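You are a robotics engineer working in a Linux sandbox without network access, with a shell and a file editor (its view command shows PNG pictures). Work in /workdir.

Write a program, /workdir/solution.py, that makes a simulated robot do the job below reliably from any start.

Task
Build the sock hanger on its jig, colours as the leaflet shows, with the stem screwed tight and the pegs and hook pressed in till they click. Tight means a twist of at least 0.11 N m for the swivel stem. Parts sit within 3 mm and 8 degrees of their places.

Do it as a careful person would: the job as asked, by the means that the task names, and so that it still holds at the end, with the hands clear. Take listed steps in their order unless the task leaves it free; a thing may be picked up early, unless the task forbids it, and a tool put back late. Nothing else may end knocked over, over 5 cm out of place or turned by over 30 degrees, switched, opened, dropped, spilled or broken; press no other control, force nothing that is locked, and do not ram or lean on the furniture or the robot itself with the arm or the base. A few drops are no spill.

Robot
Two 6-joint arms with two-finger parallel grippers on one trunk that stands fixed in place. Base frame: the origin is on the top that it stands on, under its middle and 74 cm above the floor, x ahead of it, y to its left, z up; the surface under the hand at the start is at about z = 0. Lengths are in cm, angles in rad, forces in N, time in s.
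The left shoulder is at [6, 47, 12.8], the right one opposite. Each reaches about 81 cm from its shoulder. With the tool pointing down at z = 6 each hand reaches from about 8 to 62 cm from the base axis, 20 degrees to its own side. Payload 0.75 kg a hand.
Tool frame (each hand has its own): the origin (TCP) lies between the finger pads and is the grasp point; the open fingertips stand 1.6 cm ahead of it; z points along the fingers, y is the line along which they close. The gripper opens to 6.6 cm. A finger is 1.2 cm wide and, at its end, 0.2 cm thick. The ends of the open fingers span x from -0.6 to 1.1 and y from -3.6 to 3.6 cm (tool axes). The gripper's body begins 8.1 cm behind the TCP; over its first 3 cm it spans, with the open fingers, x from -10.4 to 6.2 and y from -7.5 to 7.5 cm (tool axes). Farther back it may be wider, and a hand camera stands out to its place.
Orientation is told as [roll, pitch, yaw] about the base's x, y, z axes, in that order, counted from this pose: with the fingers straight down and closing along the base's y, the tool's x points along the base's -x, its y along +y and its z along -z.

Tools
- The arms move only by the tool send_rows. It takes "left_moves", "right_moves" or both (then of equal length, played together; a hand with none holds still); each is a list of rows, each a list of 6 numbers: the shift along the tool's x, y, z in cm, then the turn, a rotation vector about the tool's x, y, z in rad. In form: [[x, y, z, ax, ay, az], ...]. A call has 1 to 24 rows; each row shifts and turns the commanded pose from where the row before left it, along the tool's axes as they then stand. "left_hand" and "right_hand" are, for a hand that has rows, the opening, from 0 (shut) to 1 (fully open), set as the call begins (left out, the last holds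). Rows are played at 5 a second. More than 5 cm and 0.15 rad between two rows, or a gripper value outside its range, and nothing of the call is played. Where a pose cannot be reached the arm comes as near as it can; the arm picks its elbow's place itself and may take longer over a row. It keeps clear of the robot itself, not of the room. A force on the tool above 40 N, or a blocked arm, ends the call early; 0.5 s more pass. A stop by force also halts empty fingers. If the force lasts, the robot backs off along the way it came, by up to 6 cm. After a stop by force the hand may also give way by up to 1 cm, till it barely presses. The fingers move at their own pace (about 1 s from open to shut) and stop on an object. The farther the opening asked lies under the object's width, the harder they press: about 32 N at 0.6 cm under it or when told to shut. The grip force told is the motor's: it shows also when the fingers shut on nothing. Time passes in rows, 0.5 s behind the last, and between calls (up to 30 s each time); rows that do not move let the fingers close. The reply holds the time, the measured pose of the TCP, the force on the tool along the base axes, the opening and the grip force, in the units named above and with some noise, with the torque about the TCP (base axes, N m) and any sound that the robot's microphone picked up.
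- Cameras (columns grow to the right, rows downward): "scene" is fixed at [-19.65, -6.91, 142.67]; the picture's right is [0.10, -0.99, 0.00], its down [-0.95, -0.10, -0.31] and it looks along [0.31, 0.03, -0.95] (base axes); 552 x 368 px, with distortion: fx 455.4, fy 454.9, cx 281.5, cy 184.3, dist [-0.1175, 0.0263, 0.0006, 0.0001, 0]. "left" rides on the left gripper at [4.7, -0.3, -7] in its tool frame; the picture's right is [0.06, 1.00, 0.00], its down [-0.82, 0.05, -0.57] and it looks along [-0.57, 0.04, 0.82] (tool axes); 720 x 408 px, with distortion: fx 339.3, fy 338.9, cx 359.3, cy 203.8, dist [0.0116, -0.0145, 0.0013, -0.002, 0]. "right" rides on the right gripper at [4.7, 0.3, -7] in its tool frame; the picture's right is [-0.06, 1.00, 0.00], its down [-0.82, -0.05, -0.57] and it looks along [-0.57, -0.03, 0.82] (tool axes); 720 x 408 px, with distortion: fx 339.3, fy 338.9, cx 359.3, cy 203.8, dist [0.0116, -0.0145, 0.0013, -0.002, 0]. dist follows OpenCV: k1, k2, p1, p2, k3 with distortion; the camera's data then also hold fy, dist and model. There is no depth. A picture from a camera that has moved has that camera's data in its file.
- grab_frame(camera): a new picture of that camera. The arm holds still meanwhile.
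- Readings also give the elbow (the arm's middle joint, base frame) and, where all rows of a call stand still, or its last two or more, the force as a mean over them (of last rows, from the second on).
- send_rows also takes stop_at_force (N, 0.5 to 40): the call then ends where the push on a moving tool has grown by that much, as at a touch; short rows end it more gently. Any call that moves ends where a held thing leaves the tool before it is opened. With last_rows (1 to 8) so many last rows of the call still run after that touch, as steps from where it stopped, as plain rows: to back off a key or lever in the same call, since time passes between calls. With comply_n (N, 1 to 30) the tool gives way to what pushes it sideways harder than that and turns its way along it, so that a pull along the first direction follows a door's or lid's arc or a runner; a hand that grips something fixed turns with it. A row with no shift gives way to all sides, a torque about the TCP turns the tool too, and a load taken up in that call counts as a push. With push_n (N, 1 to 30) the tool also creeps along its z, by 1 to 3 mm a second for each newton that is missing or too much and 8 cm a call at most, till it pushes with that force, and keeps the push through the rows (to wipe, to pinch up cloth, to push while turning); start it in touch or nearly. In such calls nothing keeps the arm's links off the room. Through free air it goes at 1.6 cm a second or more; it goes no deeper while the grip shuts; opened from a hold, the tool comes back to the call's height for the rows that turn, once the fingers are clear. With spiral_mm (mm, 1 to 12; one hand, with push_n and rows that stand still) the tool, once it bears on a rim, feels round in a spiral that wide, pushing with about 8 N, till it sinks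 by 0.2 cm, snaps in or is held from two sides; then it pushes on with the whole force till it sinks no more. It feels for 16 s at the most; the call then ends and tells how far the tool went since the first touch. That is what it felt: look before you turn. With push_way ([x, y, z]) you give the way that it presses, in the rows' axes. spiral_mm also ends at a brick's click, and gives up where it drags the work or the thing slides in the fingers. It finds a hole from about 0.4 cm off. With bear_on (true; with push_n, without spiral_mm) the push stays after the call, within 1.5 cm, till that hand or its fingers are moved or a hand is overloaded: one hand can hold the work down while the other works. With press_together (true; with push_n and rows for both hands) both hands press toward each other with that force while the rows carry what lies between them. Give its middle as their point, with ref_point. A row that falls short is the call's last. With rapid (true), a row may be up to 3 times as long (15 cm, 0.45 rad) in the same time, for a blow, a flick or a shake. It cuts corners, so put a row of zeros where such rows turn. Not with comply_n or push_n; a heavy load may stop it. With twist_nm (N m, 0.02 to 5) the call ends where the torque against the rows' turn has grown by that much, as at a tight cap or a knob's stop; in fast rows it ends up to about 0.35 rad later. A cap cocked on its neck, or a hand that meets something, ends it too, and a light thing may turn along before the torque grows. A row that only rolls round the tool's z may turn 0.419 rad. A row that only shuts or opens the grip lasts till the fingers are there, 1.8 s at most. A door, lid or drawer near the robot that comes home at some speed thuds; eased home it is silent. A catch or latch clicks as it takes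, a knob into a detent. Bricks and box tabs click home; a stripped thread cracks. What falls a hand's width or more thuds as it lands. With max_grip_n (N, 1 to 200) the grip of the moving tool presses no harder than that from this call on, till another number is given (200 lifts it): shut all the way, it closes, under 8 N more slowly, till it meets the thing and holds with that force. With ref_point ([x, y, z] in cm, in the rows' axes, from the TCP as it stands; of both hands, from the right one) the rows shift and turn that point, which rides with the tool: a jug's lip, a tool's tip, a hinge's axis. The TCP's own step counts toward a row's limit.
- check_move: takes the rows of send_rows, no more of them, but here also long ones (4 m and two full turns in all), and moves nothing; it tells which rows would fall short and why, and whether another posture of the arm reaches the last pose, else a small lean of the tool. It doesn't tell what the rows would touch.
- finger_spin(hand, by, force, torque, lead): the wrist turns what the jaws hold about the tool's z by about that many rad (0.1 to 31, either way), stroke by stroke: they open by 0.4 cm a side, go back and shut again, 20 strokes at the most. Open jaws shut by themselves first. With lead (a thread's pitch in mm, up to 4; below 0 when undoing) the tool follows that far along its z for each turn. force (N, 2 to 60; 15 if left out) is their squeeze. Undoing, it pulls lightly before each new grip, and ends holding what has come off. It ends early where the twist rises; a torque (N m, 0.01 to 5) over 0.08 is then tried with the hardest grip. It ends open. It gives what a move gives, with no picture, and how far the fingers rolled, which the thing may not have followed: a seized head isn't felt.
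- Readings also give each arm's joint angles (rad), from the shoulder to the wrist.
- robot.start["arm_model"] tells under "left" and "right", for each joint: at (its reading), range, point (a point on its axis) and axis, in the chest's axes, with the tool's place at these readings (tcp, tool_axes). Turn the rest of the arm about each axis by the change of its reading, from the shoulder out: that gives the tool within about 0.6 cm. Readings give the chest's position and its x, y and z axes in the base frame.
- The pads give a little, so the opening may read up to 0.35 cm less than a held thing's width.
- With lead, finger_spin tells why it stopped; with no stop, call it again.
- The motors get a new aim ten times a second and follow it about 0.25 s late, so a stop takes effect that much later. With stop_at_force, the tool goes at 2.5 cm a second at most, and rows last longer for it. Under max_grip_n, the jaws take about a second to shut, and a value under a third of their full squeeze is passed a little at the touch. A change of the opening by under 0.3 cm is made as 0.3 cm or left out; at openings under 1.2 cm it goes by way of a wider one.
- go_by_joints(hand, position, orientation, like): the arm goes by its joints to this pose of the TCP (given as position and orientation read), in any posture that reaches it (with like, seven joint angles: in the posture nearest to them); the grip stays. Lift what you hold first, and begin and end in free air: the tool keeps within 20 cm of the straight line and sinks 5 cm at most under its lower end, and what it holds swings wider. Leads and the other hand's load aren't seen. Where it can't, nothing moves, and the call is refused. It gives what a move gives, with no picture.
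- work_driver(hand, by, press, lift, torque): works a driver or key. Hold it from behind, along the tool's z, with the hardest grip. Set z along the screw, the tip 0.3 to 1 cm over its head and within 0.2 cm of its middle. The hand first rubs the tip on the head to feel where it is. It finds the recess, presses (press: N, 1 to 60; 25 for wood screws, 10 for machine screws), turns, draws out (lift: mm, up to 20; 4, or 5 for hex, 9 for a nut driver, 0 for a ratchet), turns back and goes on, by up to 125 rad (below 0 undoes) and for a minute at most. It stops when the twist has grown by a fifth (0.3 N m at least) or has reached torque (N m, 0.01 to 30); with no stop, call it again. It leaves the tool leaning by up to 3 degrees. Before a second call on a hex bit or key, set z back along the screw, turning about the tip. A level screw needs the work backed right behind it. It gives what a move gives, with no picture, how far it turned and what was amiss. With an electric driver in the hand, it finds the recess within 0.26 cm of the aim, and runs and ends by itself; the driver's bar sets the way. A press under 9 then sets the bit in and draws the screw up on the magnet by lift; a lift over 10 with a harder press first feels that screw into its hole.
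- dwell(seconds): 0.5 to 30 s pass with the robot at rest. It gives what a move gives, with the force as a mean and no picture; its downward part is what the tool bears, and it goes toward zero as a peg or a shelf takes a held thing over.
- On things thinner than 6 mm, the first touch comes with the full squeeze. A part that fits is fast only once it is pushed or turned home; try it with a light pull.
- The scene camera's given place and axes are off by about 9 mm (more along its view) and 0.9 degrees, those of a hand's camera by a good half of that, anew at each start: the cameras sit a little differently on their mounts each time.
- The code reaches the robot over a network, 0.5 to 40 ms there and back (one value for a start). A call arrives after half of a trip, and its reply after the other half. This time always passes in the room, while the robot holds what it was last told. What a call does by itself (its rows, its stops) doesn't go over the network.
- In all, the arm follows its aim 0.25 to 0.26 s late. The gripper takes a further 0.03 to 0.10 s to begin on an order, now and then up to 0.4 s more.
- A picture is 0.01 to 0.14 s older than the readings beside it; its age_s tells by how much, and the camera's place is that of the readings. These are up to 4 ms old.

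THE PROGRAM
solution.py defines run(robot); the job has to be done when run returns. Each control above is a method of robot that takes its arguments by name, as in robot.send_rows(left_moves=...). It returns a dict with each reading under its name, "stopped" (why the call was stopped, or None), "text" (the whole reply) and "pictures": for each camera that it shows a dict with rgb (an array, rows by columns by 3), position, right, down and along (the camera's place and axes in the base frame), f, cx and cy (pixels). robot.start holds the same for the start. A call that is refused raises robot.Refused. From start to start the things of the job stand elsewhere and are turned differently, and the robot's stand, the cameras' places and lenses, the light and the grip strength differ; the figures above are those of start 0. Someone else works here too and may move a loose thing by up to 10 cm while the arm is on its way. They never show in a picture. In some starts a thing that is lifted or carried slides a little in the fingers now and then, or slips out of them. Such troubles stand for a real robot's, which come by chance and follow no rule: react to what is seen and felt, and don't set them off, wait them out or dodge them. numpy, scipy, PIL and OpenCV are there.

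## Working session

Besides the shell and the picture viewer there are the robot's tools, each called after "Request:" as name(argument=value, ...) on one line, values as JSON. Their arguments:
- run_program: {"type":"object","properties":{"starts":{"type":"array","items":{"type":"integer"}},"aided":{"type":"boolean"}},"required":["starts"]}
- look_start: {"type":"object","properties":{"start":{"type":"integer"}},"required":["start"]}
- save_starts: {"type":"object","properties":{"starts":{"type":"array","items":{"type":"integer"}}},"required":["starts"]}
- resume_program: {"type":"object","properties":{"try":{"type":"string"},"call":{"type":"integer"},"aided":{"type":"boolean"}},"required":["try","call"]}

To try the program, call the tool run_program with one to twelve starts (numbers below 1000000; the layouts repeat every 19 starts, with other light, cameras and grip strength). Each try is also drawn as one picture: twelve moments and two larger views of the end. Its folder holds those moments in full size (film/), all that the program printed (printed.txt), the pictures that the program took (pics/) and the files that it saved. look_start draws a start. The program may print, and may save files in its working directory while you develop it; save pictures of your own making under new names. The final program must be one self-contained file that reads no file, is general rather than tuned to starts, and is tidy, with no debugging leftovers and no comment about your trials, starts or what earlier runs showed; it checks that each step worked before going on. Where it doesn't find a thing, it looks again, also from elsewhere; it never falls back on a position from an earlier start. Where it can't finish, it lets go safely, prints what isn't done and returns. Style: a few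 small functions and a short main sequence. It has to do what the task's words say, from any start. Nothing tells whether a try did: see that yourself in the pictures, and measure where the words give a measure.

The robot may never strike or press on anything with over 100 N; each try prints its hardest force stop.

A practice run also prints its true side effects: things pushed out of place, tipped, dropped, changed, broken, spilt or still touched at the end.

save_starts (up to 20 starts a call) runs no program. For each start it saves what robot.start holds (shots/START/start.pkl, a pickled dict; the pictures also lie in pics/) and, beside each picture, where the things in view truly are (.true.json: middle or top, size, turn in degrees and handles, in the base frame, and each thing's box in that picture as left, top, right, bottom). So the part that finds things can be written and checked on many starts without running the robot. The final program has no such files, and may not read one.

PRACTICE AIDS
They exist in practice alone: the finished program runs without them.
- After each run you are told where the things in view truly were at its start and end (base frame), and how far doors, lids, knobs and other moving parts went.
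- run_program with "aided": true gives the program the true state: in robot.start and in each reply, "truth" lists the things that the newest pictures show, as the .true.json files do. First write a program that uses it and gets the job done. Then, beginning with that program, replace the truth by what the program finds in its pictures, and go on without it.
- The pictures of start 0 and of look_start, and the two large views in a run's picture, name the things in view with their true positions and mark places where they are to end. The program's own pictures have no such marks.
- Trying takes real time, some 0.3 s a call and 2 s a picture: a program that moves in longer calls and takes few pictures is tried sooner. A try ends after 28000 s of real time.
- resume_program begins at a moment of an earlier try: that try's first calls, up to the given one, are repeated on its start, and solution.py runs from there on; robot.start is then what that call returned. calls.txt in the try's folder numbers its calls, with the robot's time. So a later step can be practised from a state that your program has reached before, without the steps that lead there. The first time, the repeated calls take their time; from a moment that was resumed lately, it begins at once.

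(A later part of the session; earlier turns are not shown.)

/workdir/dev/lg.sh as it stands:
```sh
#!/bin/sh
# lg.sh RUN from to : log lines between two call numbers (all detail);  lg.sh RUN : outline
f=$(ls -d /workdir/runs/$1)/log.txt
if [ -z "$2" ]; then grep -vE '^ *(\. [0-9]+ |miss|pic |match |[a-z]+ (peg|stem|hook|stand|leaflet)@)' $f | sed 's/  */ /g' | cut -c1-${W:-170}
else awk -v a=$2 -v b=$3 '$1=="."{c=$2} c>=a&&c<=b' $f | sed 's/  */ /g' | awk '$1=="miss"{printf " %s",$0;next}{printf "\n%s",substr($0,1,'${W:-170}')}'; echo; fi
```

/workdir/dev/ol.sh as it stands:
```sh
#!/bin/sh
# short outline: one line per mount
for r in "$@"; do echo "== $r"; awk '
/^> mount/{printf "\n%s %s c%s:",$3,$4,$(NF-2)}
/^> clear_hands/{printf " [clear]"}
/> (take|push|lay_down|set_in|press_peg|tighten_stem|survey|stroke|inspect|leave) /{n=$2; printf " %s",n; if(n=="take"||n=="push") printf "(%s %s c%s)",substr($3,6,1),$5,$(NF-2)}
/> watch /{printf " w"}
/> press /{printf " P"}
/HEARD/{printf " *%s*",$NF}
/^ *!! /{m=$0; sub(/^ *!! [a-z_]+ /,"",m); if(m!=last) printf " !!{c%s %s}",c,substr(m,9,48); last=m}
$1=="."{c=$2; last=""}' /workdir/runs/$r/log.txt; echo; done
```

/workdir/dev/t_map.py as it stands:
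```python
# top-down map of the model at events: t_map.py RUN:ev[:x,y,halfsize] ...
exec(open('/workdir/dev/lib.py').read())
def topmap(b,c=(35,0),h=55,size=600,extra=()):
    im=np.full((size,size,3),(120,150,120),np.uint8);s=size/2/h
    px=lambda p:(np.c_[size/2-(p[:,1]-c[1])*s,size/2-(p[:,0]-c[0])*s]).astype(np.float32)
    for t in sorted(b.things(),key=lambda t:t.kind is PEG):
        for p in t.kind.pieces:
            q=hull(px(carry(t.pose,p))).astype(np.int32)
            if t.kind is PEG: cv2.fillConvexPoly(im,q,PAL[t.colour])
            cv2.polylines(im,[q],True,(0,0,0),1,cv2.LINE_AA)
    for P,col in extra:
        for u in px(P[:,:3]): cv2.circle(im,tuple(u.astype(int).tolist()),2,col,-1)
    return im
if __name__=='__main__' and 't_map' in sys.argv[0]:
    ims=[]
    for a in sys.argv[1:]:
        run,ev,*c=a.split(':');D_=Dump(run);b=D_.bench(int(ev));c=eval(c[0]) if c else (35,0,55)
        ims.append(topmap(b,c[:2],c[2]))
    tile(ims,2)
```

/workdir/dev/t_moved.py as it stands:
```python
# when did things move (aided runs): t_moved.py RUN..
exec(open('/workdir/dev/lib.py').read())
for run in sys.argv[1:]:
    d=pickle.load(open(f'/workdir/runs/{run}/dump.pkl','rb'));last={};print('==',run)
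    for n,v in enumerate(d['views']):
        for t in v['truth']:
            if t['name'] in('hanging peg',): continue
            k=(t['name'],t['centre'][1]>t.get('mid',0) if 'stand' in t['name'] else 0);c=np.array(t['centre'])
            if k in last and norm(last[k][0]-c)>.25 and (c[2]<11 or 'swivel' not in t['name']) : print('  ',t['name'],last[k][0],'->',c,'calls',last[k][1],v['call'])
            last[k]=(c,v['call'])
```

Request:
run_program(starts=[72,73,74,57,58,60,61,63,65,66,68,69], aided=true)

```text
start 72: the program ran to its end; ended at 1866 s after 1006 calls; force stops 0; side effects: none; picture: runs/042_start72/film.png
truly, at the start (base frame, cm): hanging peg middle [42.6, -20.0, 0.8], turned 54.0 degrees; hanging peg middle [17.7, 29.7, 0.8], turned 113.0 degrees; hanging peg middle [20.5, -28.4, 0.8], turned 109.0 degrees; hanging peg middle [18.5, -39.4, 0.8], turned -80.0 degrees; hanging peg middle [22.6, 12.6, 0.8], turned 135.0 degrees; hanging peg middle [35.3, -40.5, 0.8], turned 33.0 degrees; hanging peg middle [51.4, 32.3, 0.8], turned 118.0 degrees; hanging peg middle [44.9, 30.1, 1.0], turned 155.0 degrees; hanging peg middle [17.5, -20.8, 0.8], turned -55.0 degrees; hanging peg middle [18.1, 13.3, 0.8], turned -104.0 degrees; hanging peg middle [38.6, -41.9, 0.8], turned 18.0 degrees; swivel stem middle [49.8, 23.9, 10.5], turned -73.0 degrees; swivel hook middle [42.8, -32.0, 12.1], turned -90.0 degrees; hanger ring middle [36.0, -5.0, 8.9], turned -90.0 degrees; peg stand middle [34.5, -32.0, 4.3], turned -90.0 degrees; peg stand middle [41.9, 21.4, 4.3], turned -73.0 degrees
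truly, at the end (base frame, cm): hanging peg middle [36.0, 6.4, 6.0], turned 172.0 degrees; hanging peg middle [24.4, -5.0, 6.0], turned -161.0 degrees; hanging peg middle [47.4, -4.9, 6.1], turned 173.0 degrees; hanging peg middle [35.9, -16.5, 6.0], turned -177.0 degrees; hanging peg middle [27.7, 3.1, 6.0], turned -87.0 degrees; hanging peg middle [44.1, -13.2, 6.0], turned 170.0 degrees; hanging peg middle [27.8, -13.1, 6.0], turned -164.0 degrees; hanging peg middle [44.1, 3.1, 6.0], turned 78.0 degrees; hanging peg middle [40.2, -9.3, 6.0], turned 100.0 degrees; hanging peg middle [40.3, -0.8, 6.1], turned -82.0 degrees; hanging peg middle [31.7, -0.7, 6.1], turned 168.0 degrees; hanging peg middle [31.7, -9.3, 6.0], turned 166.0 degrees; swivel stem middle [35.9, -5.1, 11.9], turned -103.0 degrees; swivel hook middle [35.9, -5.1, 18.5], turned -75.0 degrees; peg stand middle [34.3, -32.0, 4.3], turned -90.0 degrees; peg stand middle [41.9, 21.4, 4.3], turned -73.0 degrees
Trouble: the red peg cannot be lifted
The hanger is built.
calls 1006 pics 183 real 1948 cpu 156

start 73: the program ran to its end; ended at 3081 s after 1875 calls; force stops 0; side effects: none; picture: runs/042_start73/film.png
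truly, at the start (base frame, cm): hanging peg middle [38.2, 44.4, 0.9], turned -167.0 degrees; hanging peg middle [48.6, -34.7, 0.9], turned -107.0 degrees; hanging peg middle [31.8, 23.4, 0.8], turned -14.0 degrees; hanging peg middle [37.5, -11.4, 0.8], turned 143.0 degrees; hanging peg middle [21.1, -24.2, 0.8], turned -94.0 degrees; hanging peg middle [53.3, 31.9, 0.8], turned -147.0 degrees; hanging peg middle [25.8, 34.5, 0.9], turned -4.0 degrees; hanging peg middle [31.8, 47.7, 0.8], turned 105.0 degrees; hanging peg middle [19.5, -30.6, 0.8], turned -4.0 degrees; hanging peg middle [27.7, 45.0, 0.8], turned 9.0 degrees; hanging peg middle [26.4, -30.9, 0.8], turned 151.0 degrees; swivel stem middle [48.0, 34.2, 10.5], turned -102.0 degrees; swivel hook middle [52.6, -25.7, 12.1], turned -98.0 degrees; hanger ring middle [36.0, 5.0, 8.9], turned -90.0 degrees; peg stand middle [39.8, 35.8, 4.3], turned -102.0 degrees; peg stand middle [44.3, -24.6, 4.3], turned -98.0 degrees
truly, at the end (base frame, cm): hanging peg middle [35.9, -6.5, 6.0], turned 178.0 degrees; hanging peg middle [24.5, 4.9, 6.0], turned -70.0 degrees; hanging peg middle [47.4, 4.8, 6.1], turned -172.0 degrees; hanging peg middle [36.0, 16.4, 6.1], turned -109.0 degrees; hanging peg middle [44.0, 13.1, 6.0], turned -134.0 degrees; hanging peg middle [27.8, -3.1, 6.0], turned 161.0 degrees; hanging peg middle [44.1, -3.1, 6.1], turned -168.0 degrees; hanging peg middle [27.9, 13.1, 6.1], turned 30.0 degrees; hanging peg middle [31.7, 0.7, 6.0], turned 74.0 degrees; hanging peg middle [31.7, 9.2, 6.0], turned -90.0 degrees; hanging peg middle [40.3, 0.7, 6.1], turned 100.0 degrees; hanging peg middle [40.2, 9.1, 6.0], turned -170.0 degrees; swivel stem middle [35.9, 4.9, 11.9], turned -135.0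 degrees; swivel hook middle [35.9, 4.9, 18.5], turned -120.0 degrees; peg stand middle [38.5, 33.0, 4.3], turned -95.0 degrees; peg stand middle [40.6, -24.5, 4.3], turned -98.0 degrees
Trouble: stopped in row 4 (left hand): the held thing left the tool; the commanded pose is now the measured one
Trouble: the part was not found
Trouble: the part was not found
Trouble: the part was not found
Trouble: the part was not found
Trouble: the part was not found
Trouble: the part was not found
The hanger is built.
calls 1875 pics 578 real 3087 cpu 289

start 74: the program ran to its end; ended at 1797 s after 1038 calls; force stops 0; side effects: none; picture: runs/042_start74/film.png
truly, at the start (base frame, cm): hanging peg middle [37.1, 24.8, 0.8], turned 7.0 degrees; hanging peg middle [13.8, -18.3, 0.8], turned -126.0 degrees; hanging peg middle [47.7, 38.4, 0.8], turned 94.0 degrees; hanging peg middle [16.4, -20.7, 0.8], turned 65.0 degrees; hanging peg middle [33.7, 39.3, 1.1], turned -126.0 degrees; hanging peg middle [41.6, -21.2, 0.9], turned 143.0 degrees; hanging peg middle [20.6, 25.9, 0.8], turned -58.0 degrees; hanging peg middle [42.5, 24.4, 1.0], turned -166.0 degrees; hanging peg middle [17.5, -29.1, 0.8], turned 132.0 degrees; hanging peg middle [21.8, 38.7, 0.8], turned 12.0 degrees; hanging peg middle [47.0, -30.9, 0.8], turned -166.0 degrees; swivel stem middle [42.8, 32.0, 10.5], turned -90.0 degrees; swivel hook middle [37.7, -21.1, 12.1], turned -90.0 degrees; hanger ring middle [36.0, 5.0, 8.9], turned -90.0 degrees; peg stand middle [29.4, -21.1, 4.3], turned -90.0 degrees; peg stand middle [34.5, 32.0, 4.3], turned -90.0 degrees
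truly, at the end (base frame, cm): hanging peg middle [37.3, 24.2, 1.2], turned -82.0 degrees; hanging peg middle [47.6, 4.8, 6.1], turned -167.0 degrees; hanging peg middle [24.5, 4.9, 6.0], turned 173.0 degrees; hanging peg middle [36.1, 16.4, 6.0], turned -114.0 degrees; hanging peg middle [28.2, -27.0, 1.0], turned 60.0 degrees; hanging peg middle [45.0, 44.2, 0.9], turned 103.0 degrees; hanging peg middle [41.6, -21.2, 0.9], turned 143.0 degrees; hanging peg middle [20.6, 25.9, 0.8], turned -58.0 degrees; hanging peg middle [31.9, 9.2, 6.0], turned 150.0 degrees; hanging peg middle [40.3, 9.2, 6.0], turned -141.0 degrees; hanging peg middle [40.3, 0.7, 6.0], turned 81.0 degrees; hanging peg middle [31.8, 0.8, 6.0], turned -62.0 degrees; swivel stem middle [44.1, 31.3, 11.5], turned -93.0 degrees; swivel hook middle [37.8, -21.0, 12.1], turned -96.0 degrees; peg stand middle [35.8, 30.3, 5.4], turned -93.0 degrees; peg stand middle [29.4, -21.1, 4.3], turned -90.0 degrees
Trouble: the wood stand is not where it was
Trouble: the part was not found
Trouble: the wood stand is not where it was
Trouble: the wood stand is not where it was
Trouble: the wood stand is not where it was
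Trouble: the wood stand is not where it was
Trouble: stopped in row 5 (left hand): the force on the tool changed by as much as was asked; the commanded pose now lies on the row's line, as far along as the tool got
Trouble: the wood stand is not where it was
Trouble: stopped in row 5 (left hand): the force on the tool changed by as much as was asked; the commanded pose now lies on the row's line, as far along as the tool got
Not done (given up after 8 tries): white peg, yellow peg, yellow peg, yellow peg, yellow peg, black stem, blue hook
calls 1038 pics 314 real 1924 cpu 284

start 57: the program ran to its end; ended at 1745 s after 888 calls; force stops 0; side effects: none; picture: runs/042_start57/film.png
truly, at the start (base frame, cm): hanging peg middle [13.0, -24.4, 0.8], turned -22.0 degrees; hanging peg middle [12.9, 23.8, 0.8], turned -103.0 degrees; hanging peg middle [31.4, -16.2, 0.9], turned -49.0 degrees; hanging peg middle [39.8, 18.0, 0.8], turned 131.0 degrees; hanging peg middle [42.5, -25.7, 0.8], turned 87.0 degrees; hanging peg middle [26.2, 35.1, 0.8], turned -19.0 degrees; hanging peg middle [38.6, -16.4, 0.8], turned -126.0 degrees; hanging peg middle [36.3, 16.3, 0.9], turned -56.0 degrees; hanging peg middle [14.0, -12.8, 0.8], turned -29.0 degrees; swivel stem middle [38.7, 28.0, 10.5], turned -88.0 degrees; swivel hook middle [37.8, -27.0, 12.1], turned -90.0 degrees; hanger ring middle [31.0, 0.0, 8.9], turned -90.0 degrees; peg stand middle [29.5, -27.0, 4.3], turned -90.0 degrees; peg stand middle [30.4, 27.7, 4.3], turned -88.0 degrees; leaflet middle [62.3, -8.0, 13.3], turned -83.0 degrees
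truly, at the end (base frame, cm): hanging peg middle [42.5, -0.1, 6.0], turned 75.0 degrees; hanging peg middle [31.0, 11.5, 6.0], turned -162.0 degrees; hanging peg middle [19.5, -0.1, 6.0], turned 12.0 degrees; hanging peg middle [31.0, -11.5, 6.1], turned 179.0 degrees; hanging peg middle [39.1, 8.0, 6.1], turned 121.0 degrees; hanging peg middle [22.8, -8.2, 6.0], turned 79.0 degrees; hanging peg middle [39.1, -8.1, 6.0], turned -164.0 degrees; hanging peg middle [22.9, 8.1, 6.1], turned 171.0 degrees; hanging peg middle [35.3, 4.2, 6.0], turned -75.0 degrees; hanging peg middle [26.8, -4.3, 6.1], turned 90.0 degrees; hanging peg middle [26.8, 4.2, 6.0], turned -90.0 degrees; swivel stem middle [31.0, 0.0, 11.9], turned -126.0 degrees; swivel hook middle [31.0, 0.0, 18.5], turned -82.0 degrees; peg stand middle [30.4, 27.7, 4.3], turned -87.0 degrees; peg stand middle [29.0, -24.1, 4.3], turned -97.0 degrees
The hanger is built.
calls 888 pics 137 real 1955 cpu 176

start 58: the program ran to its end; ended at 1696 s after 887 calls; force stops 0; side effects: none; picture: runs/042_start58/film.png
truly, at the start (base frame, cm): hanging peg middle [21.8, 14.0, 0.8], turned 9.0 degrees; hanging peg middle [18.0, -16.3, 0.8], turned 125.0 degrees; hanging peg middle [36.4, 9.8, 0.8], turned -23.0 degrees; hanging peg middle [35.0, -22.4, 0.8], turned 165.0 degrees; hanging peg middle [30.4, -43.0, 0.8], turned -173.0 degrees; hanging peg middle [11.6, 20.9, 0.8], turned 83.0 degrees; hanging peg middle [44.0, -24.0, 0.8], turned -170.0 degrees; hanging peg middle [17.0, 27.6, 1.0], turned -128.0 degrees; hanging peg middle [52.6, 11.0, 0.8], turned -89.0 degrees; hanging peg middle [19.4, -31.1, 0.8], turned 17.0 degrees; hanging peg middle [31.4, 27.8,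 1.0], turned -112.0 degrees; hanging peg middle [38.6, -45.3, 0.8], turned -68.0 degrees; swivel stem middle [32.2, 21.6, 10.5], turned -86.0 degrees; swivel hook middle [42.9, -34.4, 12.1], turned -83.0 degrees; peg stand middle [34.7, -35.3, 4.3], turned -83.0 degrees; hanger ring middle [36.0, -5.0, 8.9], turned -90.0 degrees
truly, at the end (base frame, cm): hanging peg middle [36.0, -16.5, 6.0], turned 115.0 degrees; hanging peg middle [36.0, 6.5, 6.0], turned -173.0 degrees; hanging peg middle [24.5, -5.0, 6.0], turned 129.0 degrees; hanging peg middle [47.5, -5.0, 6.1], turned -103.0 degrees; hanging peg middle [44.1, -13.1, 6.0], turned -101.0 degrees; hanging peg middle [27.9, -13.0, 6.1], turned 178.0 degrees; hanging peg middle [27.9, 3.1, 6.0], turned -73.0 degrees; hanging peg middle [44.1, 3.0, 6.1], turned 164.0 degrees; hanging peg middle [31.8, -0.6, 6.0], turned -171.0 degrees; hanging peg middle [40.3, -9.2, 6.0], turned -106.0 degrees; hanging peg middle [40.2, -0.6, 6.1], turned 170.0 degrees; hanging peg middle [31.8, -9.2, 6.0], turned 162.0 degrees; swivel stem middle [36.0, -5.0, 11.9], turned -98.0 degrees; swivel hook middle [36.0, -5.0, 18.5], turned -91.0 degrees; peg stand middle [33.7, -32.4, 4.3], turned -88.0 degrees; peg stand middle [24.8, 24.3, 4.3], turned -88.0 degrees
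The hanger is built.
calls 887 pics 154 real 1899 cpu 165

start 60: the program ran to its end; ended at 1765 s after 976 calls; force stops 0; side effects: none; picture: runs/042_start60/film.png
truly, at the start (base frame, cm): hanging peg middle [34.2, 23.8, 0.8], turned -178.0 degrees; hanging peg middle [18.0, -10.4, 0.9], turned -58.0 degrees; hanging peg middle [19.8, 34.8, 0.8], turned 80.0 degrees; hanging peg middle [27.6, -39.0, 0.8], turned -10.0 degrees; hanging peg middle [37.6, -37.2, 0.8], turned -148.0 degrees; hanging peg middle [48.4, 32.2, 0.8], turned 79.0 degrees; hanging peg middle [23.3, -10.0, 0.9], turned 93.0 degrees; hanging peg middle [25.4, 40.9, 0.8], turned -46.0 degrees; hanging peg middle [23.6, 22.5, 0.9], turned -85.0 degrees; hanging peg middle [31.7, -35.2, 0.9], turned -150.0 degrees; hanging peg middle [18.8, 24.9, 0.8], turned 48.0 degrees; hanging peg middle [21.0, -24.0, 0.8], turned -97.0 degrees; swivel stem middle [42.8, 32.0, 10.5], turned -90.0 degrees; swivel hook middle [45.3, -26.3, 12.1], turned -90.0 degrees; hanger ring middle [36.0, 5.0, 8.9], turned -90.0 degrees; peg stand middle [37.0, -26.3, 4.3], turned -90.0 degrees
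truly, at the end (base frame, cm): hanging peg middle [36.0, -6.6, 6.0], turned 171.0 degrees; hanging peg middle [24.5, 4.9, 6.0], turned -161.0 degrees; hanging peg middle [47.5, 4.9, 6.0], turned 170.0 degrees; hanging peg middle [36.0, 16.4, 6.0], turned -99.0 degrees; hanging peg middle [27.9, -3.2, 6.0], turned -52.0 degrees; hanging peg middle [44.2, -3.2, 6.1], turned 104.0 degrees; hanging peg middle [27.9, 13.0, 6.0], turned -156.0 degrees; hanging peg middle [44.1, 13.1, 6.0], turned 101.0 degrees; hanging peg middle [40.2, 0.9, 6.1], turned 168.0 degrees; hanging peg middle [40.2, 9.2, 6.0], turned -101.0 degrees; hanging peg middle [31.7, 9.2, 6.0], turned 80.0 degrees; hanging peg middle [31.8, 0.6, 6.1], turned -158.0 degrees; swivel stem middle [36.0, 4.9, 11.9], turned -138.0 degrees; swivel hook middle [36.0, 4.9, 18.5], turned -120.0 degrees; peg stand middle [34.0, 35.1, 4.3], turned -95.0 degrees; peg stand middle [36.9, -26.3, 4.3], turned -90.0 degrees
Trouble: the red peg cannot be lifted
The hanger is built.
calls 976 pics 152 real 1857 cpu 114

start 61: the program ran to its end; ended at 1914 s after 1048 calls; force stops 0; side effects: none; picture: runs/042_start61/film.png
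truly, at the start (base frame, cm): hanging peg middle [37.9, 43.4, 0.8], turned 147.0 degrees; hanging peg middle [42.4, -33.9, 0.8], turned 4.0 degrees; hanging peg middle [34.5, 22.7, 0.8], turned -177.0 degrees; hanging peg middle [21.2, -31.6, 0.8], turned 136.0 degrees; hanging peg middle [34.8, -33.8, 0.8], turned -131.0 degrees; hanging peg middle [29.4, 27.7, 0.9], turned -21.0 degrees; hanging peg middle [34.1, -11.7, 0.8], turned -23.0 degrees; hanging peg middle [43.3, 24.0, 0.8], turned -119.0 degrees; hanging peg middle [56.5, 32.4, 0.8], turned 64.0 degrees; hanging peg middle [47.9, -10.8, 0.8], turned 180.0 degrees; hanging peg middle [55.4, 38.1, 0.8], turned 18.0 degrees; hanging peg middle [39.9, -13.7, 0.8], turned -165.0 degrees; swivel stem middle [48.7, 35.5, 10.5], turned -72.0 degrees; swivel hook middle [42.8, -22.0, 12.1], turned -90.0 degrees; hanger ring middle [36.0, 5.0, 8.9], turned -90.0 degrees; peg stand middle [34.5, -22.0, 4.3], turned -90.0 degrees
truly, at the end (base frame, cm): hanging peg middle [47.7, 4.9, 6.1], turned 100.0 degrees; hanging peg middle [36.1, 16.4, 6.1], turned -101.0 degrees; hanging peg middle [36.0, -6.6, 6.1], turned 178.0 degrees; hanging peg middle [24.5, 4.9, 6.1], turned -16.0 degrees; hanging peg middle [44.1, 13.1, 6.0], turned -127.0 degrees; hanging peg middle [44.2, -3.0, 6.1], turned 170.0 degrees; hanging peg middle [28.0, 13.1, 6.1], turned -90.0 degrees; hanging peg middle [27.8, -3.2, 6.0], turned 81.0 degrees; hanging peg middle [31.8, 0.7, 6.0], turned 78.0 degrees; hanging peg middle [40.3, 9.3, 6.0], turned -169.0 degrees; hanging peg middle [31.8, 9.2, 6.0], turned 100.0 degrees; hanging peg middle [40.3, 0.6, 6.1], turned -165.0 degrees; swivel stem middle [36.0, 4.9, 11.9], turned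 -126.0 degrees; swivel hook middle [36.0, 4.9, 18.5], turned -121.0 degrees; peg stand middle [40.6, 35.8, 4.3], turned -78.0 degrees; peg stand middle [33.9, -25.2, 4.3], turned -83.0 degrees
The hanger is built.
calls 1048 pics 180 real 2078 cpu 167

start 63: the program ran to its end; ended at 1605 s after 876 calls; force stops 0; side effects: none; picture: runs/042_start63/film.png
truly, at the start (base frame, cm): hanging peg middle [31.4, 31.9, 1.0], turned -11.0 degrees; hanging peg middle [39.7, -17.2, 0.9], turned 138.0 degrees; hanging peg middle [21.7, 40.5, 0.8], turned 151.0 degrees; hanging peg middle [14.8, -32.9, 0.8], turned -45.0 degrees; hanging peg middle [34.9, -16.1, 0.8], turned -137.0 degrees; hanging peg middle [18.6, 14.3, 0.8], turned -126.0 degrees; hanging peg middle [13.3, -19.8, 0.8], turned 49.0 degrees; hanging peg middle [20.7, 12.9, 0.8], turned 57.0 degrees; hanging peg middle [15.9, 30.3, 0.8], turned -106.0 degrees; hanging peg middle [21.2, -18.5, 1.0], turned -80.0 degrees; hanging peg middle [39.3, 35.3, 0.8], turned 3.0 degrees; hanging peg middle [47.2, -20.9, 0.8], turned 76.0 degrees; swivel stem middle [41.1, 25.3, 10.5], turned -81.0 degrees; swivel hook middle [39.3, -23.9, 12.1], turned -79.0 degrees; hanger ring middle [31.0, 0.0, 8.9], turned -90.0 degrees; peg stand middle [33.0, 24.0, 4.3], turned -81.0 degrees
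truly, at the end (base frame, cm): hanging peg middle [31.0, 11.5, 6.1], turned -172.0 degrees; hanging peg middle [31.0, -11.4, 6.0], turned 162.0 degrees; hanging peg middle [42.6, 0.0, 6.1], turned 77.0 degrees; hanging peg middle [19.5, 0.1, 6.0], turned -15.0 degrees; hanging peg middle [39.1, -8.0, 6.0], turned 165.0 degrees; hanging peg middle [22.9, 8.2, 6.0], turned 55.0 degrees; hanging peg middle [39.1, 8.2, 6.0], turned -99.0 degrees; hanging peg middle [22.9, -8.1, 6.0], turned -95.0 degrees; hanging peg middle [26.8, -4.2, 6.0], turned 163.0 degrees; hanging peg middle [35.2, 4.3, 6.0], turned -89.0 degrees; hanging peg middle [26.7, 4.3, 6.0], turned 81.0 degrees; hanging peg middle [35.2, -4.2, 6.0], turned 161.0 degrees; swivel stem middle [31.0, 0.0, 11.9], turned -110.0 degrees; swivel hook middle [31.0, 0.0, 18.5], turned -90.0 degrees; peg stand middle [31.7, -28.5, 4.3], turned -75.0 degrees; peg stand middle [32.8, 24.0, 4.3], turned -81.0 degrees
Trouble: something is in the way of the right hand
The hanger is built.
calls 876 pics 151 real 1759 cpu 98

start 65: the program ran to its end; ended at 2054 s after 1121 calls; force stops 0; side effects: none; picture: runs/042_start65/film.png
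truly, at the start (base frame, cm): hanging peg middle [26.9, 24.2, 1.0], turned 64.0 degrees; hanging peg middle [24.0, -14.6, 0.8], turned 0.0 degrees; hanging peg middle [49.6, 32.3, 0.8], turned 150.0 degrees; hanging peg middle [17.0, -15.7, 0.8], turned -112.0 degrees; hanging peg middle [54.1, -7.4, 1.0], turned 46.0 degrees; hanging peg middle [18.5, 38.4, 0.8], turned -109.0 degrees; hanging peg middle [50.7, -4.5, 0.9], turned -159.0 degrees; hanging peg middle [26.5, 39.4, 0.8], turned 0.0 degrees; hanging peg middle [19.1, 20.7, 0.8], turned -97.0 degrees; hanging peg middle [38.8, -34.5, 0.8], turned -125.0 degrees; hanging peg middle [21.2, 30.9, 0.8], turned 90.0 degrees; hanging peg middle [29.8, -11.7, 0.8], turned 5.0 degrees; swivel stem middle [42.8, 32.0, 10.5], turned -90.0 degrees; swivel hook middle [53.9, -16.5, 12.1], turned -85.0 degrees; hanger ring middle [36.0, 5.0, 8.9], turned -90.0 degrees; peg stand middle [45.6, -17.1, 4.3], turned -85.0 degrees
truly, at the end (base frame, cm): hanging peg middle [47.5, 5.0, 6.0], turned 105.0 degrees; hanging peg middle [36.0, 16.5, 6.1], turned -110.0 degrees; hanging peg middle [36.0, -6.4, 6.0], turned 170.0 degrees; hanging peg middle [24.5, 5.0, 6.0], turned -163.0 degrees; hanging peg middle [44.1, -3.0, 6.1], turned 9.0 degrees; hanging peg middle [44.1, 13.1, 6.0], turned 91.0 degrees; hanging peg middle [27.8, -3.1, 6.0], turned -171.0 degrees; hanging peg middle [27.8, 13.1, 6.0], turned 92.0 degrees; hanging peg middle [31.7, 9.2, 6.0], turned 171.0 degrees; hanging peg middle [40.3, 9.2, 6.0], turned -82.0 degrees; hanging peg middle [40.4, 0.7, 6.1], turned 97.0 degrees; hanging peg middle [31.8, 0.7, 6.0], turned -91.0 degrees; swivel stem middle [36.0, 5.0, 11.9], turned -122.0 degrees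; swivel hook middle [36.0, 5.0, 18.5], turned -119.0 degrees; peg stand middle [34.6, 29.0, 4.3], turned -87.0 degrees; peg stand middle [41.0, -18.2, 4.3], turned -79.0 degrees
Trouble: stopped in row 5 (left hand): the force on the tool changed by as much as was asked; the commanded pose now lies on the row's line, as far along as the tool got
Trouble: the part was not found
The hanger is built.
calls 1121 pics 225 real 2216 cpu 230

start 66: the program ran to its end; ended at 1630 s after 1109 calls; force stops 0; side effects: none; picture: runs/042_start66/film.png
truly, at the start (base frame, cm): hanging peg middle [35.9, 33.3, 0.9], turned 34.0 degrees; hanging peg middle [24.9, -44.9, 0.8], turned -49.0 degrees; hanging peg middle [38.0, 16.6, 1.0], turned 69.0 degrees; hanging peg middle [44.1, -46.2, 0.8], turned 41.0 degrees; hanging peg middle [39.6, -44.3, 0.8], turned -23.0 degrees; hanging peg middle [49.5, 22.6, 0.8], turned -72.0 degrees; hanging peg middle [50.8, -30.5, 0.8], turned 125.0 degrees; hanging peg middle [23.3, 13.2, 0.8], turned 123.0 degrees; hanging peg middle [20.7, 32.5, 0.8], turned 2.0 degrees; hanging peg middle [29.9, -46.6, 0.8], turned -34.0 degrees; hanging peg middle [42.0, 12.3, 0.8], turned -160.0 degrees; hanging peg middle [18.9, -34.1, 0.8], turned -36.0 degrees; swivel stem middle [41.3, 23.4, 10.5], turned -89.0 degrees; swivel hook middle [43.7, -36.4, 12.1], turned -95.0 degrees; peg stand middle [35.4, -35.7, 4.3], turned -95.0 degrees; hanger ring middle [36.0, -5.0, 8.9], turned -90.0 degrees
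truly, at the end (base frame, cm): hanging peg middle [35.9, 33.3, 0.9], turned 34.0 degrees; hanging peg middle [24.9, -44.9, 0.8], turned -49.0 degrees; hanging peg middle [38.0, 16.6, 1.0], turned 69.0 degrees; hanging peg middle [44.1, -46.2, 0.8], turned 41.0 degrees; hanging peg middle [39.6, -44.3, 0.8], turned -23.0 degrees; hanging peg middle [49.5, 22.6, 0.8], turned -72.0 degrees; hanging peg middle [50.8, -30.5, 0.8], turned 125.0 degrees; hanging peg middle [23.3, 13.2, 0.8], turned 123.0 degrees; hanging peg middle [31.8, -9.2, 6.0], turned 87.0 degrees; hanging peg middle [39.2, -9.2, 9.3], turned -90.0 degrees; hanging peg middle [31.7, -0.8, 6.0], turned 170.0 degrees; hanging peg middle [40.3, -0.8, 6.1], turned -107.0 degrees; swivel stem middle [41.3, 23.4, 10.5], turned -89.0 degrees; swivel hook middle [43.7, -36.4, 12.1], turned -95.0 degrees; peg stand middle [35.4, -35.7, 4.3], turned -95.0 degrees; peg stand middle [33.0, 23.3, 4.3], turned -89.0 degrees
Trouble: the red peg did not click
Trouble: the part was not found
Trouble: the part was not found
Trouble: the part was not found
Trouble: the part was not found
Trouble: the part was not found
Trouble: the part was not found
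Trouble: the part was not found
Not done (given up after 8 tries): red peg, white peg, white peg, white peg, white peg, yellow peg, yellow peg, yellow peg, yellow peg, black stem, blue hook
calls 1109 pics 426 real 1733 cpu 203

start 68: the program ran to its end; ended at 2022 s after 1109 calls; force stops 0; side effects: none; picture: runs/042_start68/film.png
truly, at the start (base frame, cm): hanging peg middle [16.3, 17.1, 0.8], turned -93.0 degrees; hanging peg middle [35.4, -12.4, 0.9], turned 97.0 degrees; hanging peg middle [29.0, 41.5, 0.8], turned -179.0 degrees; hanging peg middle [47.4, -29.1, 0.9], turned 120.0 degrees; hanging peg middle [45.0, -13.0, 0.8], turned -40.0 degrees; hanging peg middle [39.2, 20.6, 0.8], turned -45.0 degrees; hanging peg middle [39.8, -34.0, 0.8], turned -90.0 degrees; hanging peg middle [51.3, 33.3, 0.8], turned 132.0 degrees; hanging peg middle [27.4, -30.3, 0.9], turned -69.0 degrees; hanging peg middle [20.3, 40.8, 0.8], turned 56.0 degrees; hanging peg middle [49.2, -24.3, 0.9], turned 124.0 degrees; swivel stem middle [39.5, 32.2, 10.5], turned -94.0 degrees; swivel hook middle [42.8, -22.0, 12.1], turned -90.0 degrees; hanger ring middle [36.0, 5.0, 8.9], turned -90.0 degrees; peg stand middle [34.5, -22.0, 4.3], turned -90.0 degrees; peg stand middle [31.2, 32.8, 4.3], turned -94.0 degrees
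truly, at the end (base frame, cm): hanging peg middle [36.0, 16.4, 6.1], turned 180.0 degrees; hanging peg middle [36.0, -6.5, 6.0], turned -172.0 degrees; hanging peg middle [24.5, 4.9, 6.0], turned 171.0 degrees; hanging peg middle [47.5, 4.8, 6.1], turned -164.0 degrees; hanging peg middle [27.9, -3.1, 6.0], turned -170.0 degrees; hanging peg middle [44.1, -3.0, 6.1], turned 170.0 degrees; hanging peg middle [44.1, 13.1, 6.0], turned -89.0 degrees; hanging peg middle [27.9, 13.0, 6.1], turned 64.0 degrees; hanging peg middle [31.7, 0.7, 6.0], turned 72.0 degrees; hanging peg middle [31.8, 9.2, 6.1], turned 165.0 degrees; hanging peg middle [40.3, 0.6, 6.1], turned 68.0 degrees; hanging peg middle [40.2, 9.1, 6.0], turned 170.0 degrees; swivel stem middle [36.0, 4.9, 11.9], turned -139.0 degrees; swivel hook middle [36.0, 4.9, 18.5], turned -122.0 degrees; peg stand middle [32.8, 35.5, 4.3], turned -97.0 degrees; peg stand middle [34.4, -22.0, 4.3], turned -90.0 degrees
The hanger is built.
calls 1109 pics 192 real 2132 cpu 196

start 69: the program ran to its end; ended at 2318 s after 1218 calls; force stops 0; side effects: none; picture: runs/042_start69/film.png
truly, at the start (base frame, cm): hanging peg middle [30.0, 33.2, 0.8], turned 8.0 degrees; hanging peg middle [32.5, -39.2, 1.0], turned 57.0 degrees; hanging peg middle [47.1, 16.7, 0.8], turned 15.0 degrees; hanging peg middle [32.6, -21.7, 0.8], turned 23.0 degrees; hanging peg middle [50.5, -29.2, 0.8], turned -105.0 degrees; hanging peg middle [53.3, 12.2, 0.8], turned -66.0 degrees; hanging peg middle [43.8, -22.7, 0.8], turned -58.0 degrees; hanging peg middle [35.0, 18.7, 0.8], turned 176.0 degrees; hanging peg middle [54.3, 20.9, 0.8], turned -117.0 degrees; hanging peg middle [16.5, -29.2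, 0.8], turned 115.0 degrees; hanging peg middle [55.3, 28.7, 0.8], turned 64.0 degrees; hanging peg middle [40.7, -40.4, 0.8], turned -9.0 degrees; swivel stem middle [49.6, 24.5, 10.5], turned -96.0 degrees; swivel hook middle [42.8, -32.0, 12.1], turned -90.0 degrees; hanger ring middle [36.0, -5.0, 8.9], turned -90.0 degrees; peg stand middle [34.5, -32.0, 4.3], turned -90.0 degrees
truly, at the end (base frame, cm): hanging peg middle [47.4, -5.1, 6.1], turned 162.0 degrees; hanging peg middle [24.4, -5.0, 6.0], turned -167.0 degrees; hanging peg middle [35.9, 6.5, 6.0], turned -170.0 degrees; hanging peg middle [35.9, -16.5, 6.0], turned -175.0 degrees; hanging peg middle [27.8, 3.1, 6.0], turned -79.0 degrees; hanging peg middle [44.1, 2.9, 6.1], turned 170.0 degrees; hanging peg middle [27.8, -13.1, 6.0], turned 171.0 degrees; hanging peg middle [44.0, -13.2, 6.0], turned 155.0 degrees; hanging peg middle [40.2, -9.3, 6.0], turned 170.0 degrees; hanging peg middle [40.2, -0.8, 6.0], turned -98.0 degrees; hanging peg middle [31.8, -0.8, 6.0], turned 72.0 degrees; hanging peg middle [31.7, -9.3, 6.0], turned -14.0 degrees; swivel stem middle [35.9, -5.1, 11.9], turned -123.0 degrees; swivel hook middle [35.9, -5.1, 18.5], turned 19.0 degrees; peg stand middle [34.3, -32.1, 4.3], turned -90.0 degrees; peg stand middle [37.5, 26.2, 4.3], turned -96.0 degrees
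Trouble: the blue hook is not where it was
Trouble: the blue hook is not where it was
Trouble: the blue hook is not where it was
The hanger is built.
calls 1218 pics 224 real 2442 cpu 310
```

```bash
cd /workdir; sh dev/ol.sh 042_start74 042_start66 042_start73 | cut -c1-420
```

```text
== 042_start74
 survey
red peg(4.2,4.2) c143: take(r 0.80 c146) set_in w w leave press_peg P *snap*
red peg(-4.2,4.2) c177: take(l 0.50 c180) set_in w w leave press_peg P *snap*
red peg(-4.2,-4.2) c215: take(r 0.80 c220) set_in w w leave press_peg P *snap*
red peg(4.2,-4.2) c253: take(l 0.74 c256) lay_down take(l 0.80 c273) set_in w w leave press_peg P *snap*
white peg(11.5,0.0) c308: take(r 0.80 c312) lay_down take(r 0.80 c331) set_in w w w w leave press_peg P *snap*
white peg(0.0,11.5) c385: take(r 0.80 c389) lay_down take(r 0.80 c407) set_in w w leave press_peg P *snap*
white peg(-11.5,0.0) c445: !!{c446 'the wood stand is not where it was')} [clear]
white peg(-11.5,0.0) c450: inspect survey take(l 0.80 c567) lay_down take(l 0.80 c586) set_in w w leave press_peg P *snap*
white peg(-0.0,-11.5) c622: !!{c622 'the part was not found')} [clear]
white peg(-0.0,-11.5) c625: inspect survey !!{c675 'the wood stand is not where it was')} [clear]
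white peg(-0.0,-11.5) c679: inspect survey !!{c729 'the wood stand is not where it was')} [clear]
white peg(-0.0,-11.5) c733: inspect survey !!{c783 'the wood stand is not where it was')} [clear]
white peg(-0.0,-11.5) c787: inspect survey take(l 0.47 c840) lay_down !!{c856 'the wood stand is not where it was')} [clear]
white peg(-0.0,-11.5) c860: inspect survey push(l 0.80 c913) !!{c918 "stopped in row 5 (left hand): the force on the } [clear]
white peg(-0.0,-11.5) c922: inspect survey !!{c972 'the wood stand is not where it was')} [clear]
white peg(-0.0,-11.5) c976: inspect survey push(l 0.80 c1029) !!{c1034 "stopped in row 5 (left hand): the force on the } [clear]
== 042_start66
 survey
red peg(4.2,4.2) c99: take(r 0.80 c102) set_in w w leave press_peg P *snap*
red peg(-4.2,4.2) c131: take(l 0.47 c135) set_in w w leave press_peg P *snap*
red peg(-4.2,-4.2) c169: take(l 0.80 c173) lay_down take(l 0.80 c192) set_in w w leave press_peg P *snap*
red peg(4.2,-4.2) c227: take(r 0.80 c230) lay_down take(r 0.80 c246) set_in w w leave press_peg P !!{c286 'the red peg did not click')} [clear]
red peg(4.2,-4.2) c290: inspect survey !!{c402 'the part was not found')} [clear]
red peg(4.2,-4.2) c407: inspect survey !!{c519 'the part was not found')} [clear]
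red peg(4.2,-4.2) c524: inspect survey !!{c636 'the part was not found')} [clear]
red peg(4.2,-4.2) c641: inspect survey !!{c753 'the part was not found')} [clear]
red peg(4.2,-4.2) c758: inspect survey !!{c870 'the part was not found')} [clear]
red peg(4.2,-4.2) c875: inspect survey !!{c987 'the part was not found')} [clear]
red peg(4.2,-4.2) c992: inspect survey !!{c1104 'the part was not found')} [clear]
== 042_start73
 survey
red peg(4.2,4.2) c165: take(r 0.80 c169) set_in w w leave press_peg P *snap*
red peg(-4.2,4.2) c199: take(r 0.80 c204) set_in w w w leave press_peg P *snap*
red peg(-4.2,-4.2) c245: take(l 0.80 c249) lay_down take(l 0.80 c265) set_in w w leave press_peg P *snap*
red peg(4.2,-4.2) c301: take(l 0.79 c305) lay_down take(l 0.80 c323) set_in w w leave press_peg P *snap*
white peg(11.5,0.0) c358: take(l 0.80 c361) set_in w w leave press_peg P *snap*
white peg(0.0,11.5) c398: take(r 0.70 c402) set_in w w leave press_peg P *snap*
white peg(-11.5,0.0) c438: take(r 0.80 c442) lay_down take(r 0.80 c458) set_in w w leave press_peg P *snap*
white peg(-0.0,-11.5) c489: take(l 0.80 c494) lay_down push(l 0.80 c510) survey take(l 0.80 c630) lay_down take(l 0.80 c646) set_in w w leave press_peg P *snap*
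yellow peg(8.1,8.1) c686: take(r 0.80 c689) set_in w w leave press_peg P *snap*
yellow peg(-8.1,8.1) c720: take(l 0.80 c723) set_in *one* !!{c732 'stopped in row 4 (left hand): the held thing le} [clear]
yellow peg(-8.1,8.1) c736: inspect survey take(l 0.80 c855) set_in w w leave press_peg P *snap*
yellow peg(-8.1,-8.1) c886: take(l 0.80 c890) set_in w w leave press_peg P *snap*
yellow peg(8.1,-8.1) c923: !!{c923 'the part was not found')} [clear]
yellow peg(8.1,-8.1) c926: inspect survey !!{c1040 'the part was not found')} [clear]
yellow peg(8.1,-8.1) c1044: inspect survey !!{c1157 'the part was not found')} [clear]
yellow peg(8.1,-8.1) c1161: inspect survey !!{c1275 'the part was not found')} [clear]
yellow peg(8.1,-8.1) c1279: inspect survey !!{c1394 'the part was not found')} [clear]
yellow peg(8.1,-8.1) c1398: inspect survey !!{c1512 'the part was not found')} [clear]
yellow peg(8.1,-8.1) c1516: inspect survey push(r 0.80 c1633) survey take(r 0.80 c1689) lay_down take(r 0.80 c1708) set_in w w leave press_peg P *snap*
black stem(0.0,0.0) c1756: take(l 0.80 c1760) set_in w w leave tighten_stem stroke stroke stroke stroke inspect
blue hook(0.0,0.0) c1826: take(r 0.80 c1829) set_in w w leave P *snap* leave [clear]
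```

```bash
cd /workdir && export OMP_NUM_THREADS=1; python dev/t_moved.py 042_start74 | cut -c1-200 | head -40; W=190 sh dev/lg.sh 042_start74 | awk '/call 44[0-9]/{f=1} f' | head -60
```

```text
== 042_start74
   peg stand [34.5 32.   4.3] -> [35.6 30.8  5.4] calls 179 193
 > press left arr call 440 ev 109
> mount white peg(-11.5,0.0) call 445 ev 110
 > fetch peg white call 445 ev 111
 > plan_pick [white peg@[34.36 24.86 1.25][-0.98 -0.13 0.13] white peg@[48.17 36.03 1.25][ 0.07 -0.99 0.13]] call 445 ev 112
 < plan_pick [free Move(left room 0.57 score 0.09 w3.2 to [48.58 35.84 2.38] z[-0.34 -0.01 -0.94] q[ 0.21 0.7 0.92 0.09 1.86 -1.35] white peg@[48.17 36.03 1.25][ 0.07 -0.99 0.13])] TRUE-EST 
 > check view94 call 447 ev 113
 !! check Trouble('the wood stand is not where it was')
 !! fetch Trouble('the wood stand is not where it was')
!! mount Trouble('the wood stand is not where it was')
> clear_hands call 447 ev 114
> mount white peg(-11.5,0.0) call 450 ev 115
 > inspect white peg(-11.5,0.0) call 450 ev 116
 < inspect EMPTY cpu 0.8
 > survey call 455 ev 117
 > find_things [view97 view98 view99 view100 view101] call 499 ev 118
 < find_things 2 cpu 7.2
 > find_things [view97 view98 view99 view100 view101] call 540 ev 119
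 < find_things 1 cpu 7.7
 > find_things [view97 view98 view99 view100 view101] call 563 ev 120
 < find_things 1 cpu 7.1
 < survey 
 > fetch peg white call 563 ev 121
 > plan_pick [white peg@[48.86 38.5 1.25][ 0.07 -0.99 0.13]] call 563 ev 122
 < plan_pick [free Move(left room 0.80 score 0.88 w2.2 to [48.68 41.07 1.84] z[-0. 0.01 -1. ] q[0.15 0.29 1.56 0. 1.3 1.77] white peg@[48.86 38.5 1.25][ 0.07 -0.99 0.13])] TRUE-EST [-0.02 -0
 > check view147 call 566 ev 123
 < check [0, 1, 4] cpu 0.6
 > plan_pick [white peg@[48.76 38.49 1.25][ 0.09 -0.99 0.13]] call 566 ev 124
 < plan_pick [free Move(left room 0.80 score 0.96 w2.2 to [48.54 41.06 1.84] z[-0. 0.01 -1. ] q[0.15 0.28 1.57 0. 1.29 1.79] white peg@[48.76 38.49 1.25][ 0.09 -0.99 0.13])] TRUE-EST [ 0.13 
 > take Move(left room 0.80 score 0.96 w2.2 to [48.54 41.06 1.84] z[-0. 0.01 -1. ] q[0.15 0.28 1.57 0. 1.29 1.79] white peg@[48.76 38.49 1.25][ 0.09 -0.99 0.13]) call 567 ev 125
 > plan_lift left call 573 ev 126
 < plan_lift Move(left room 0.80 score 0.80 w1.44 to [48.29 41.09 11.72] z[-0.01 0.01 -1. ] q[0.15 0.41 1.73 0. 1. 1.79] None) [ 0. 0. 10.] cpu 0.1
 > lay_down left call 576 ev 127
 > plan_pick [white peg@[50.91 42.15 1.25][ 0.7 -0.7 0.13]] call 582 ev 128
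 < plan_pick [take Move(left room 0.80 score 0.84 w3.3 to [51.19 41.87 2.09] z[-0.16 0.15 -0.98] q[ 0.2 0.56 1.13 -0.11 1.63 -0.6 ] white peg@[50.91 42.15 1.25][ 0.7 -0.7 0.13])] TRUE-EST [-
 > check view148 call 585 ev 129
 < check [0, 1, 4] cpu 0.2
 > plan_pick [white peg@[50.95 42.05 1.25][ 0.71 -0.69 0.13]] call 585 ev 130
 < plan_pick [take Move(left room 0.80 score 0.97 w3.3 to [51.23 41.78 2.09] z[-0.16 0.15 -0.98] q[ 0.2 0.57 1.13 -0.11 1.64 -0.59] white peg@[50.95 42.05 1.25][ 0.71 -0.69 0.13])] TRUE-EST 
 > take Move(left room 0.80 score 0.97 w3.3 to [51.23 41.78 2.09] z[-0.16 0.15 -0.98] q[ 0.2 0.57 1.13 -0.11 1.64 -0.59] white peg@[50.95 42.05 1.25][ 0.71 -0.69 0.13]) call 586 ev 131
 > plan_lift left call 594 ev 132
 < plan_lift Move(left room 0.80 score 0.80 w2.24 to [51.17 41.73 12.22] z[-0.16 0.15 -0.98] q[ 0.18 0.59 1.41 -0.12 1.32 -0.58] None) [ 0. 0. 10.] cpu 0.1
 < fetch left cpu 2.0
 > set_in left white peg(-11.5,0.0) call 597 ev 133
 > come_near left white peg(-11.5,0.0) call 597 ev 134
 < come_near view149 cpu 0.7
 > watch left view149 call 602 ev 135
 < watch white peg@[24.86 5.37 16.8 ][-0.03 0.01 1. ] hold [ 0.09 -0. 0.84] [-0.93 0. -0.37] TRUE-EST [-0.03 -0.08 -0.2 ] tilt 1/2 cpu 0.2
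 > watch left view149 [arr] call 608 ev 136
 < watch white peg@[25.04 5.31 13.84][0.01 0. 1. ] hold [0.4 0. 0.99] [-0.93 0. -0.36] TRUE-EST [ 0. -0.04 0.16] tilt 2/0 cpu 0.1
 > leave left white peg(-11.5,0.0) call 611 ev 137
 > press_peg white peg(-11.5,0.0) call 613 ev 138
 > press left arr call 616 ev 139
> mount white peg(-0.0,-11.5) call 622 ev 140
 > fetch peg white call 622 ev 141
 > plan_pick [] call 622 ev 142
 !! plan_pick Trouble('the part was not found')
 !! fetch Trouble('the part was not found')
!! mount Trouble('the part was not found')
> clear_hands call 622 ev 143
> mount white peg(-0.0,-11.5) call 625 ev 144
```

```bash
cd /workdir && export OMP_NUM_THREADS=1; W=200 sh dev/lg.sh 042_start74 177 194; e=$(grep "> take" runs/042_start74/log.txt | sed -n 2p | awk '{print $NF}'); python dev/t_map.py 042_start74:$e:40,28,14
```

```text
 . 177 291.3 l 6 [40.48 9.61 18.12] F [-5.0, 5.6, -3.0] Tz -0.02 w 0.84 0.1 q [ 0.01 1.67 -1.54]   miss [-0.1 0.07 0.15]
> mount red peg(-4.2,4.2) call 177 ev 19
 > fetch peg red call 177 ev 20
 > plan_pick [red peg@[18.92 38.3 1.25][-0.97 -0.22 0.13] red peg@[ 51.01 -29.71 1.25][0.96 0.26 0.13] red peg@[43.48 21.98 1.25][ 0.21 -0.97 0.13]] call 177 ev 21
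 < plan_pick [take Move(left room 0.50 score 0.63 w3.3 to [43.56 21.6 2.09] z[-0.05 0.21 -0.98] q[ 0.69 0.54 1.17 -0.13 1.6 -0.68] red peg@[43.48 21.98 1.25][ 0.21 -0.97 0.13])] TRUE-EST [-0.02 -0.13 
 . 178 294.1 l 11 [44.17 19.44 11.73] F [5.9, -4.9, 0.2] Tz -0.06 w 3.33 0.1 q [-0.13 1.59 -0.68] 
 pic 68 left call 179 [42.77 21.61 18.21]
 > check view68 call 179 ev 22
 < check [3, 4, 4] cpu 0.2
 > plan_pick [red peg@[18.92 38.3 1.25][-0.97 -0.22 0.13] red peg@[ 51.01 -29.71 1.25][0.96 0.26 0.13] red peg@[43.56 21.92 1.25][ 0.24 -0.96 0.13]] call 179 ev 23
 < plan_pick [take Move(left room 0.50 score 0.67 w3.3 to [43.65 21.54 2.09] z[-0.05 0.21 -0.98] q[ 0.69 0.55 1.16 -0.12 1.61 -0.65] red peg@[43.56 21.92 1.25][ 0.24 -0.96 0.13])] TRUE-EST [-0.01 -0.0
 . 180 295.3 l 2 [43.97 19.37 12.01] F [-4.4, 3.6, -1.0] Tz -0.05 w 3.33 0.0 q [-0.12 1.61 -0.66] 
 > take Move(left room 0.50 score 0.67 w3.3 to [43.65 21.54 2.09] z[-0.05 0.21 -0.98] q[ 0.69 0.55 1.16 -0.12 1.61 -0.65] red peg@[43.56 21.92 1.25][ 0.24 -0.96 0.13]) call 180 ev 24
 . 181 297.7 l 8 [44.22 20.08 8.69] F [-0.2, -0.8, 1.9] Tz 0.02 w 3.33 0.2 q [-0.12 1.5 -0.65]   miss [ 0.23 -0.1 0.26]
 . 182 299.0 l 4 [44.04 20.34 8.22] F [5.1, -3.9, -0.3] Tz 0.07 w 3.33 0.0 q [-0.12 1.49 -0.65]   miss [ 0.05 0.16 -0.21]
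 . 183 300.9 l 5 [43.87 20.52 6.22] F [0.4, -0.5, 0.9] Tz -0.02 w 3.33 0.0 q [-0.13 1.43 -0.64]   miss [ 0.01 -0.18 0.23]
 . 184 302.6 l 5 [43.86 21.17 4.09] F [1.0, 0.2, 3.5] Tz 0.0 w 3.33 0.1 q [-0.13 1.36 -0.64]   miss [0.11 0.04 0.06]
 . 185 304.1 l 5 [43.71 21.67 2.22] F [0.9, -0.1, 2.4] Tz -0.08 w 3.33 0.1 q [-0.13 1.3 -0.64]   miss [0.06 0.13 0.13]
 . 186 305.3 l 3 [43.63 21.55 2.11] F [-1.9, 1.1, 0.6] Tz -0.01 w 3.33 0.0 q [-0.13 1.3 -0.63]   miss [-0.02 0.01 0.02]
 . 187 306.6 l 2 [43.66 21.5 2.09] F [0.4, 0.0, 2.5] Tz -0.04 w 2.24 33.2 q [-0.14 1.29 -0.63] 
 > plan_lift left call 187 ev 25
 < plan_lift Move(left room 0.55 score 0.41 w2.24 to [44.6 19.74 11.97] z[-0.11 0.19 -0.98] q[ 0.67 0.59 1.43 -0.14 1.29 -0.63] None) [ 0.94 -1.76 9.88] cpu 0.6
 . 188 308.9 l 5 [43.97 20.8 3.92] F [-5.3, 3.8, -0.4] Tz -0.1 w 2.24 33.1 q [-0.09 1.4 -0.46]   miss [-0.23 0. -0.15]
 . 189 311.0 l 6 [44.34 20.34 6.23] F [-1.1, 1.3, -2.6] Tz -0.07 w 2.24 33.2 q [-0.07 1.49 -0.39]   miss [-0.13 0.01 -0.31]
 . 190 312.5 l 5 [44.45 19.71 11.75] F [0.8, -1.4, -2.6] Tz 0.04 w 2.24 32.8 q [-0.08 1.66 -0.39]   miss [-0.15 -0.03 -0.22]
 < fetch left cpu 1.1
 > set_in left red peg(-4.2,4.2) call 190 ev 26
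 > come_near left red peg(-4.2,4.2) call 190 ev 27
 . 191 317.4 l 22 [37.08 13.82 22.12] F [6.0, -1.5, -0.2] Tz 0.07 w 2.24 32.9 q [ 1.11 1.88 -1.95] 
 . 192 322.4 r 21 [38.09 -1.06 18.68] F [-5.1, -5.9, -2.6] Tz -0.03 w 6.61 0.1 q [ 0.47 1.43 -1.49] 
 pic 69 right call 193 [41.55 -7.24 22.07]
 . 194 326.3 l 14 [33.01 10.27 17.36] F [5.0, -1.9, -0.8] Tz -0.04 w 2.24 33.2 q [ 1.13 1.71 -2.07]   miss [0.19 0.18 0.16]
 < come_near view69 cpu 0.4
 > watch left view69 call 194 ev 28
 pic 70 right call 195 [41.57 -7.2 22.11]
 < watch red peg@[32.39 9.74 16.76][-0.06 -0.05 1. ] hold [0.28 0. 0.97] [-0.96 0. -0.27] TRUE-EST [-0.01 -0.05 0.03] tilt 3/4 cpu 0.1
```

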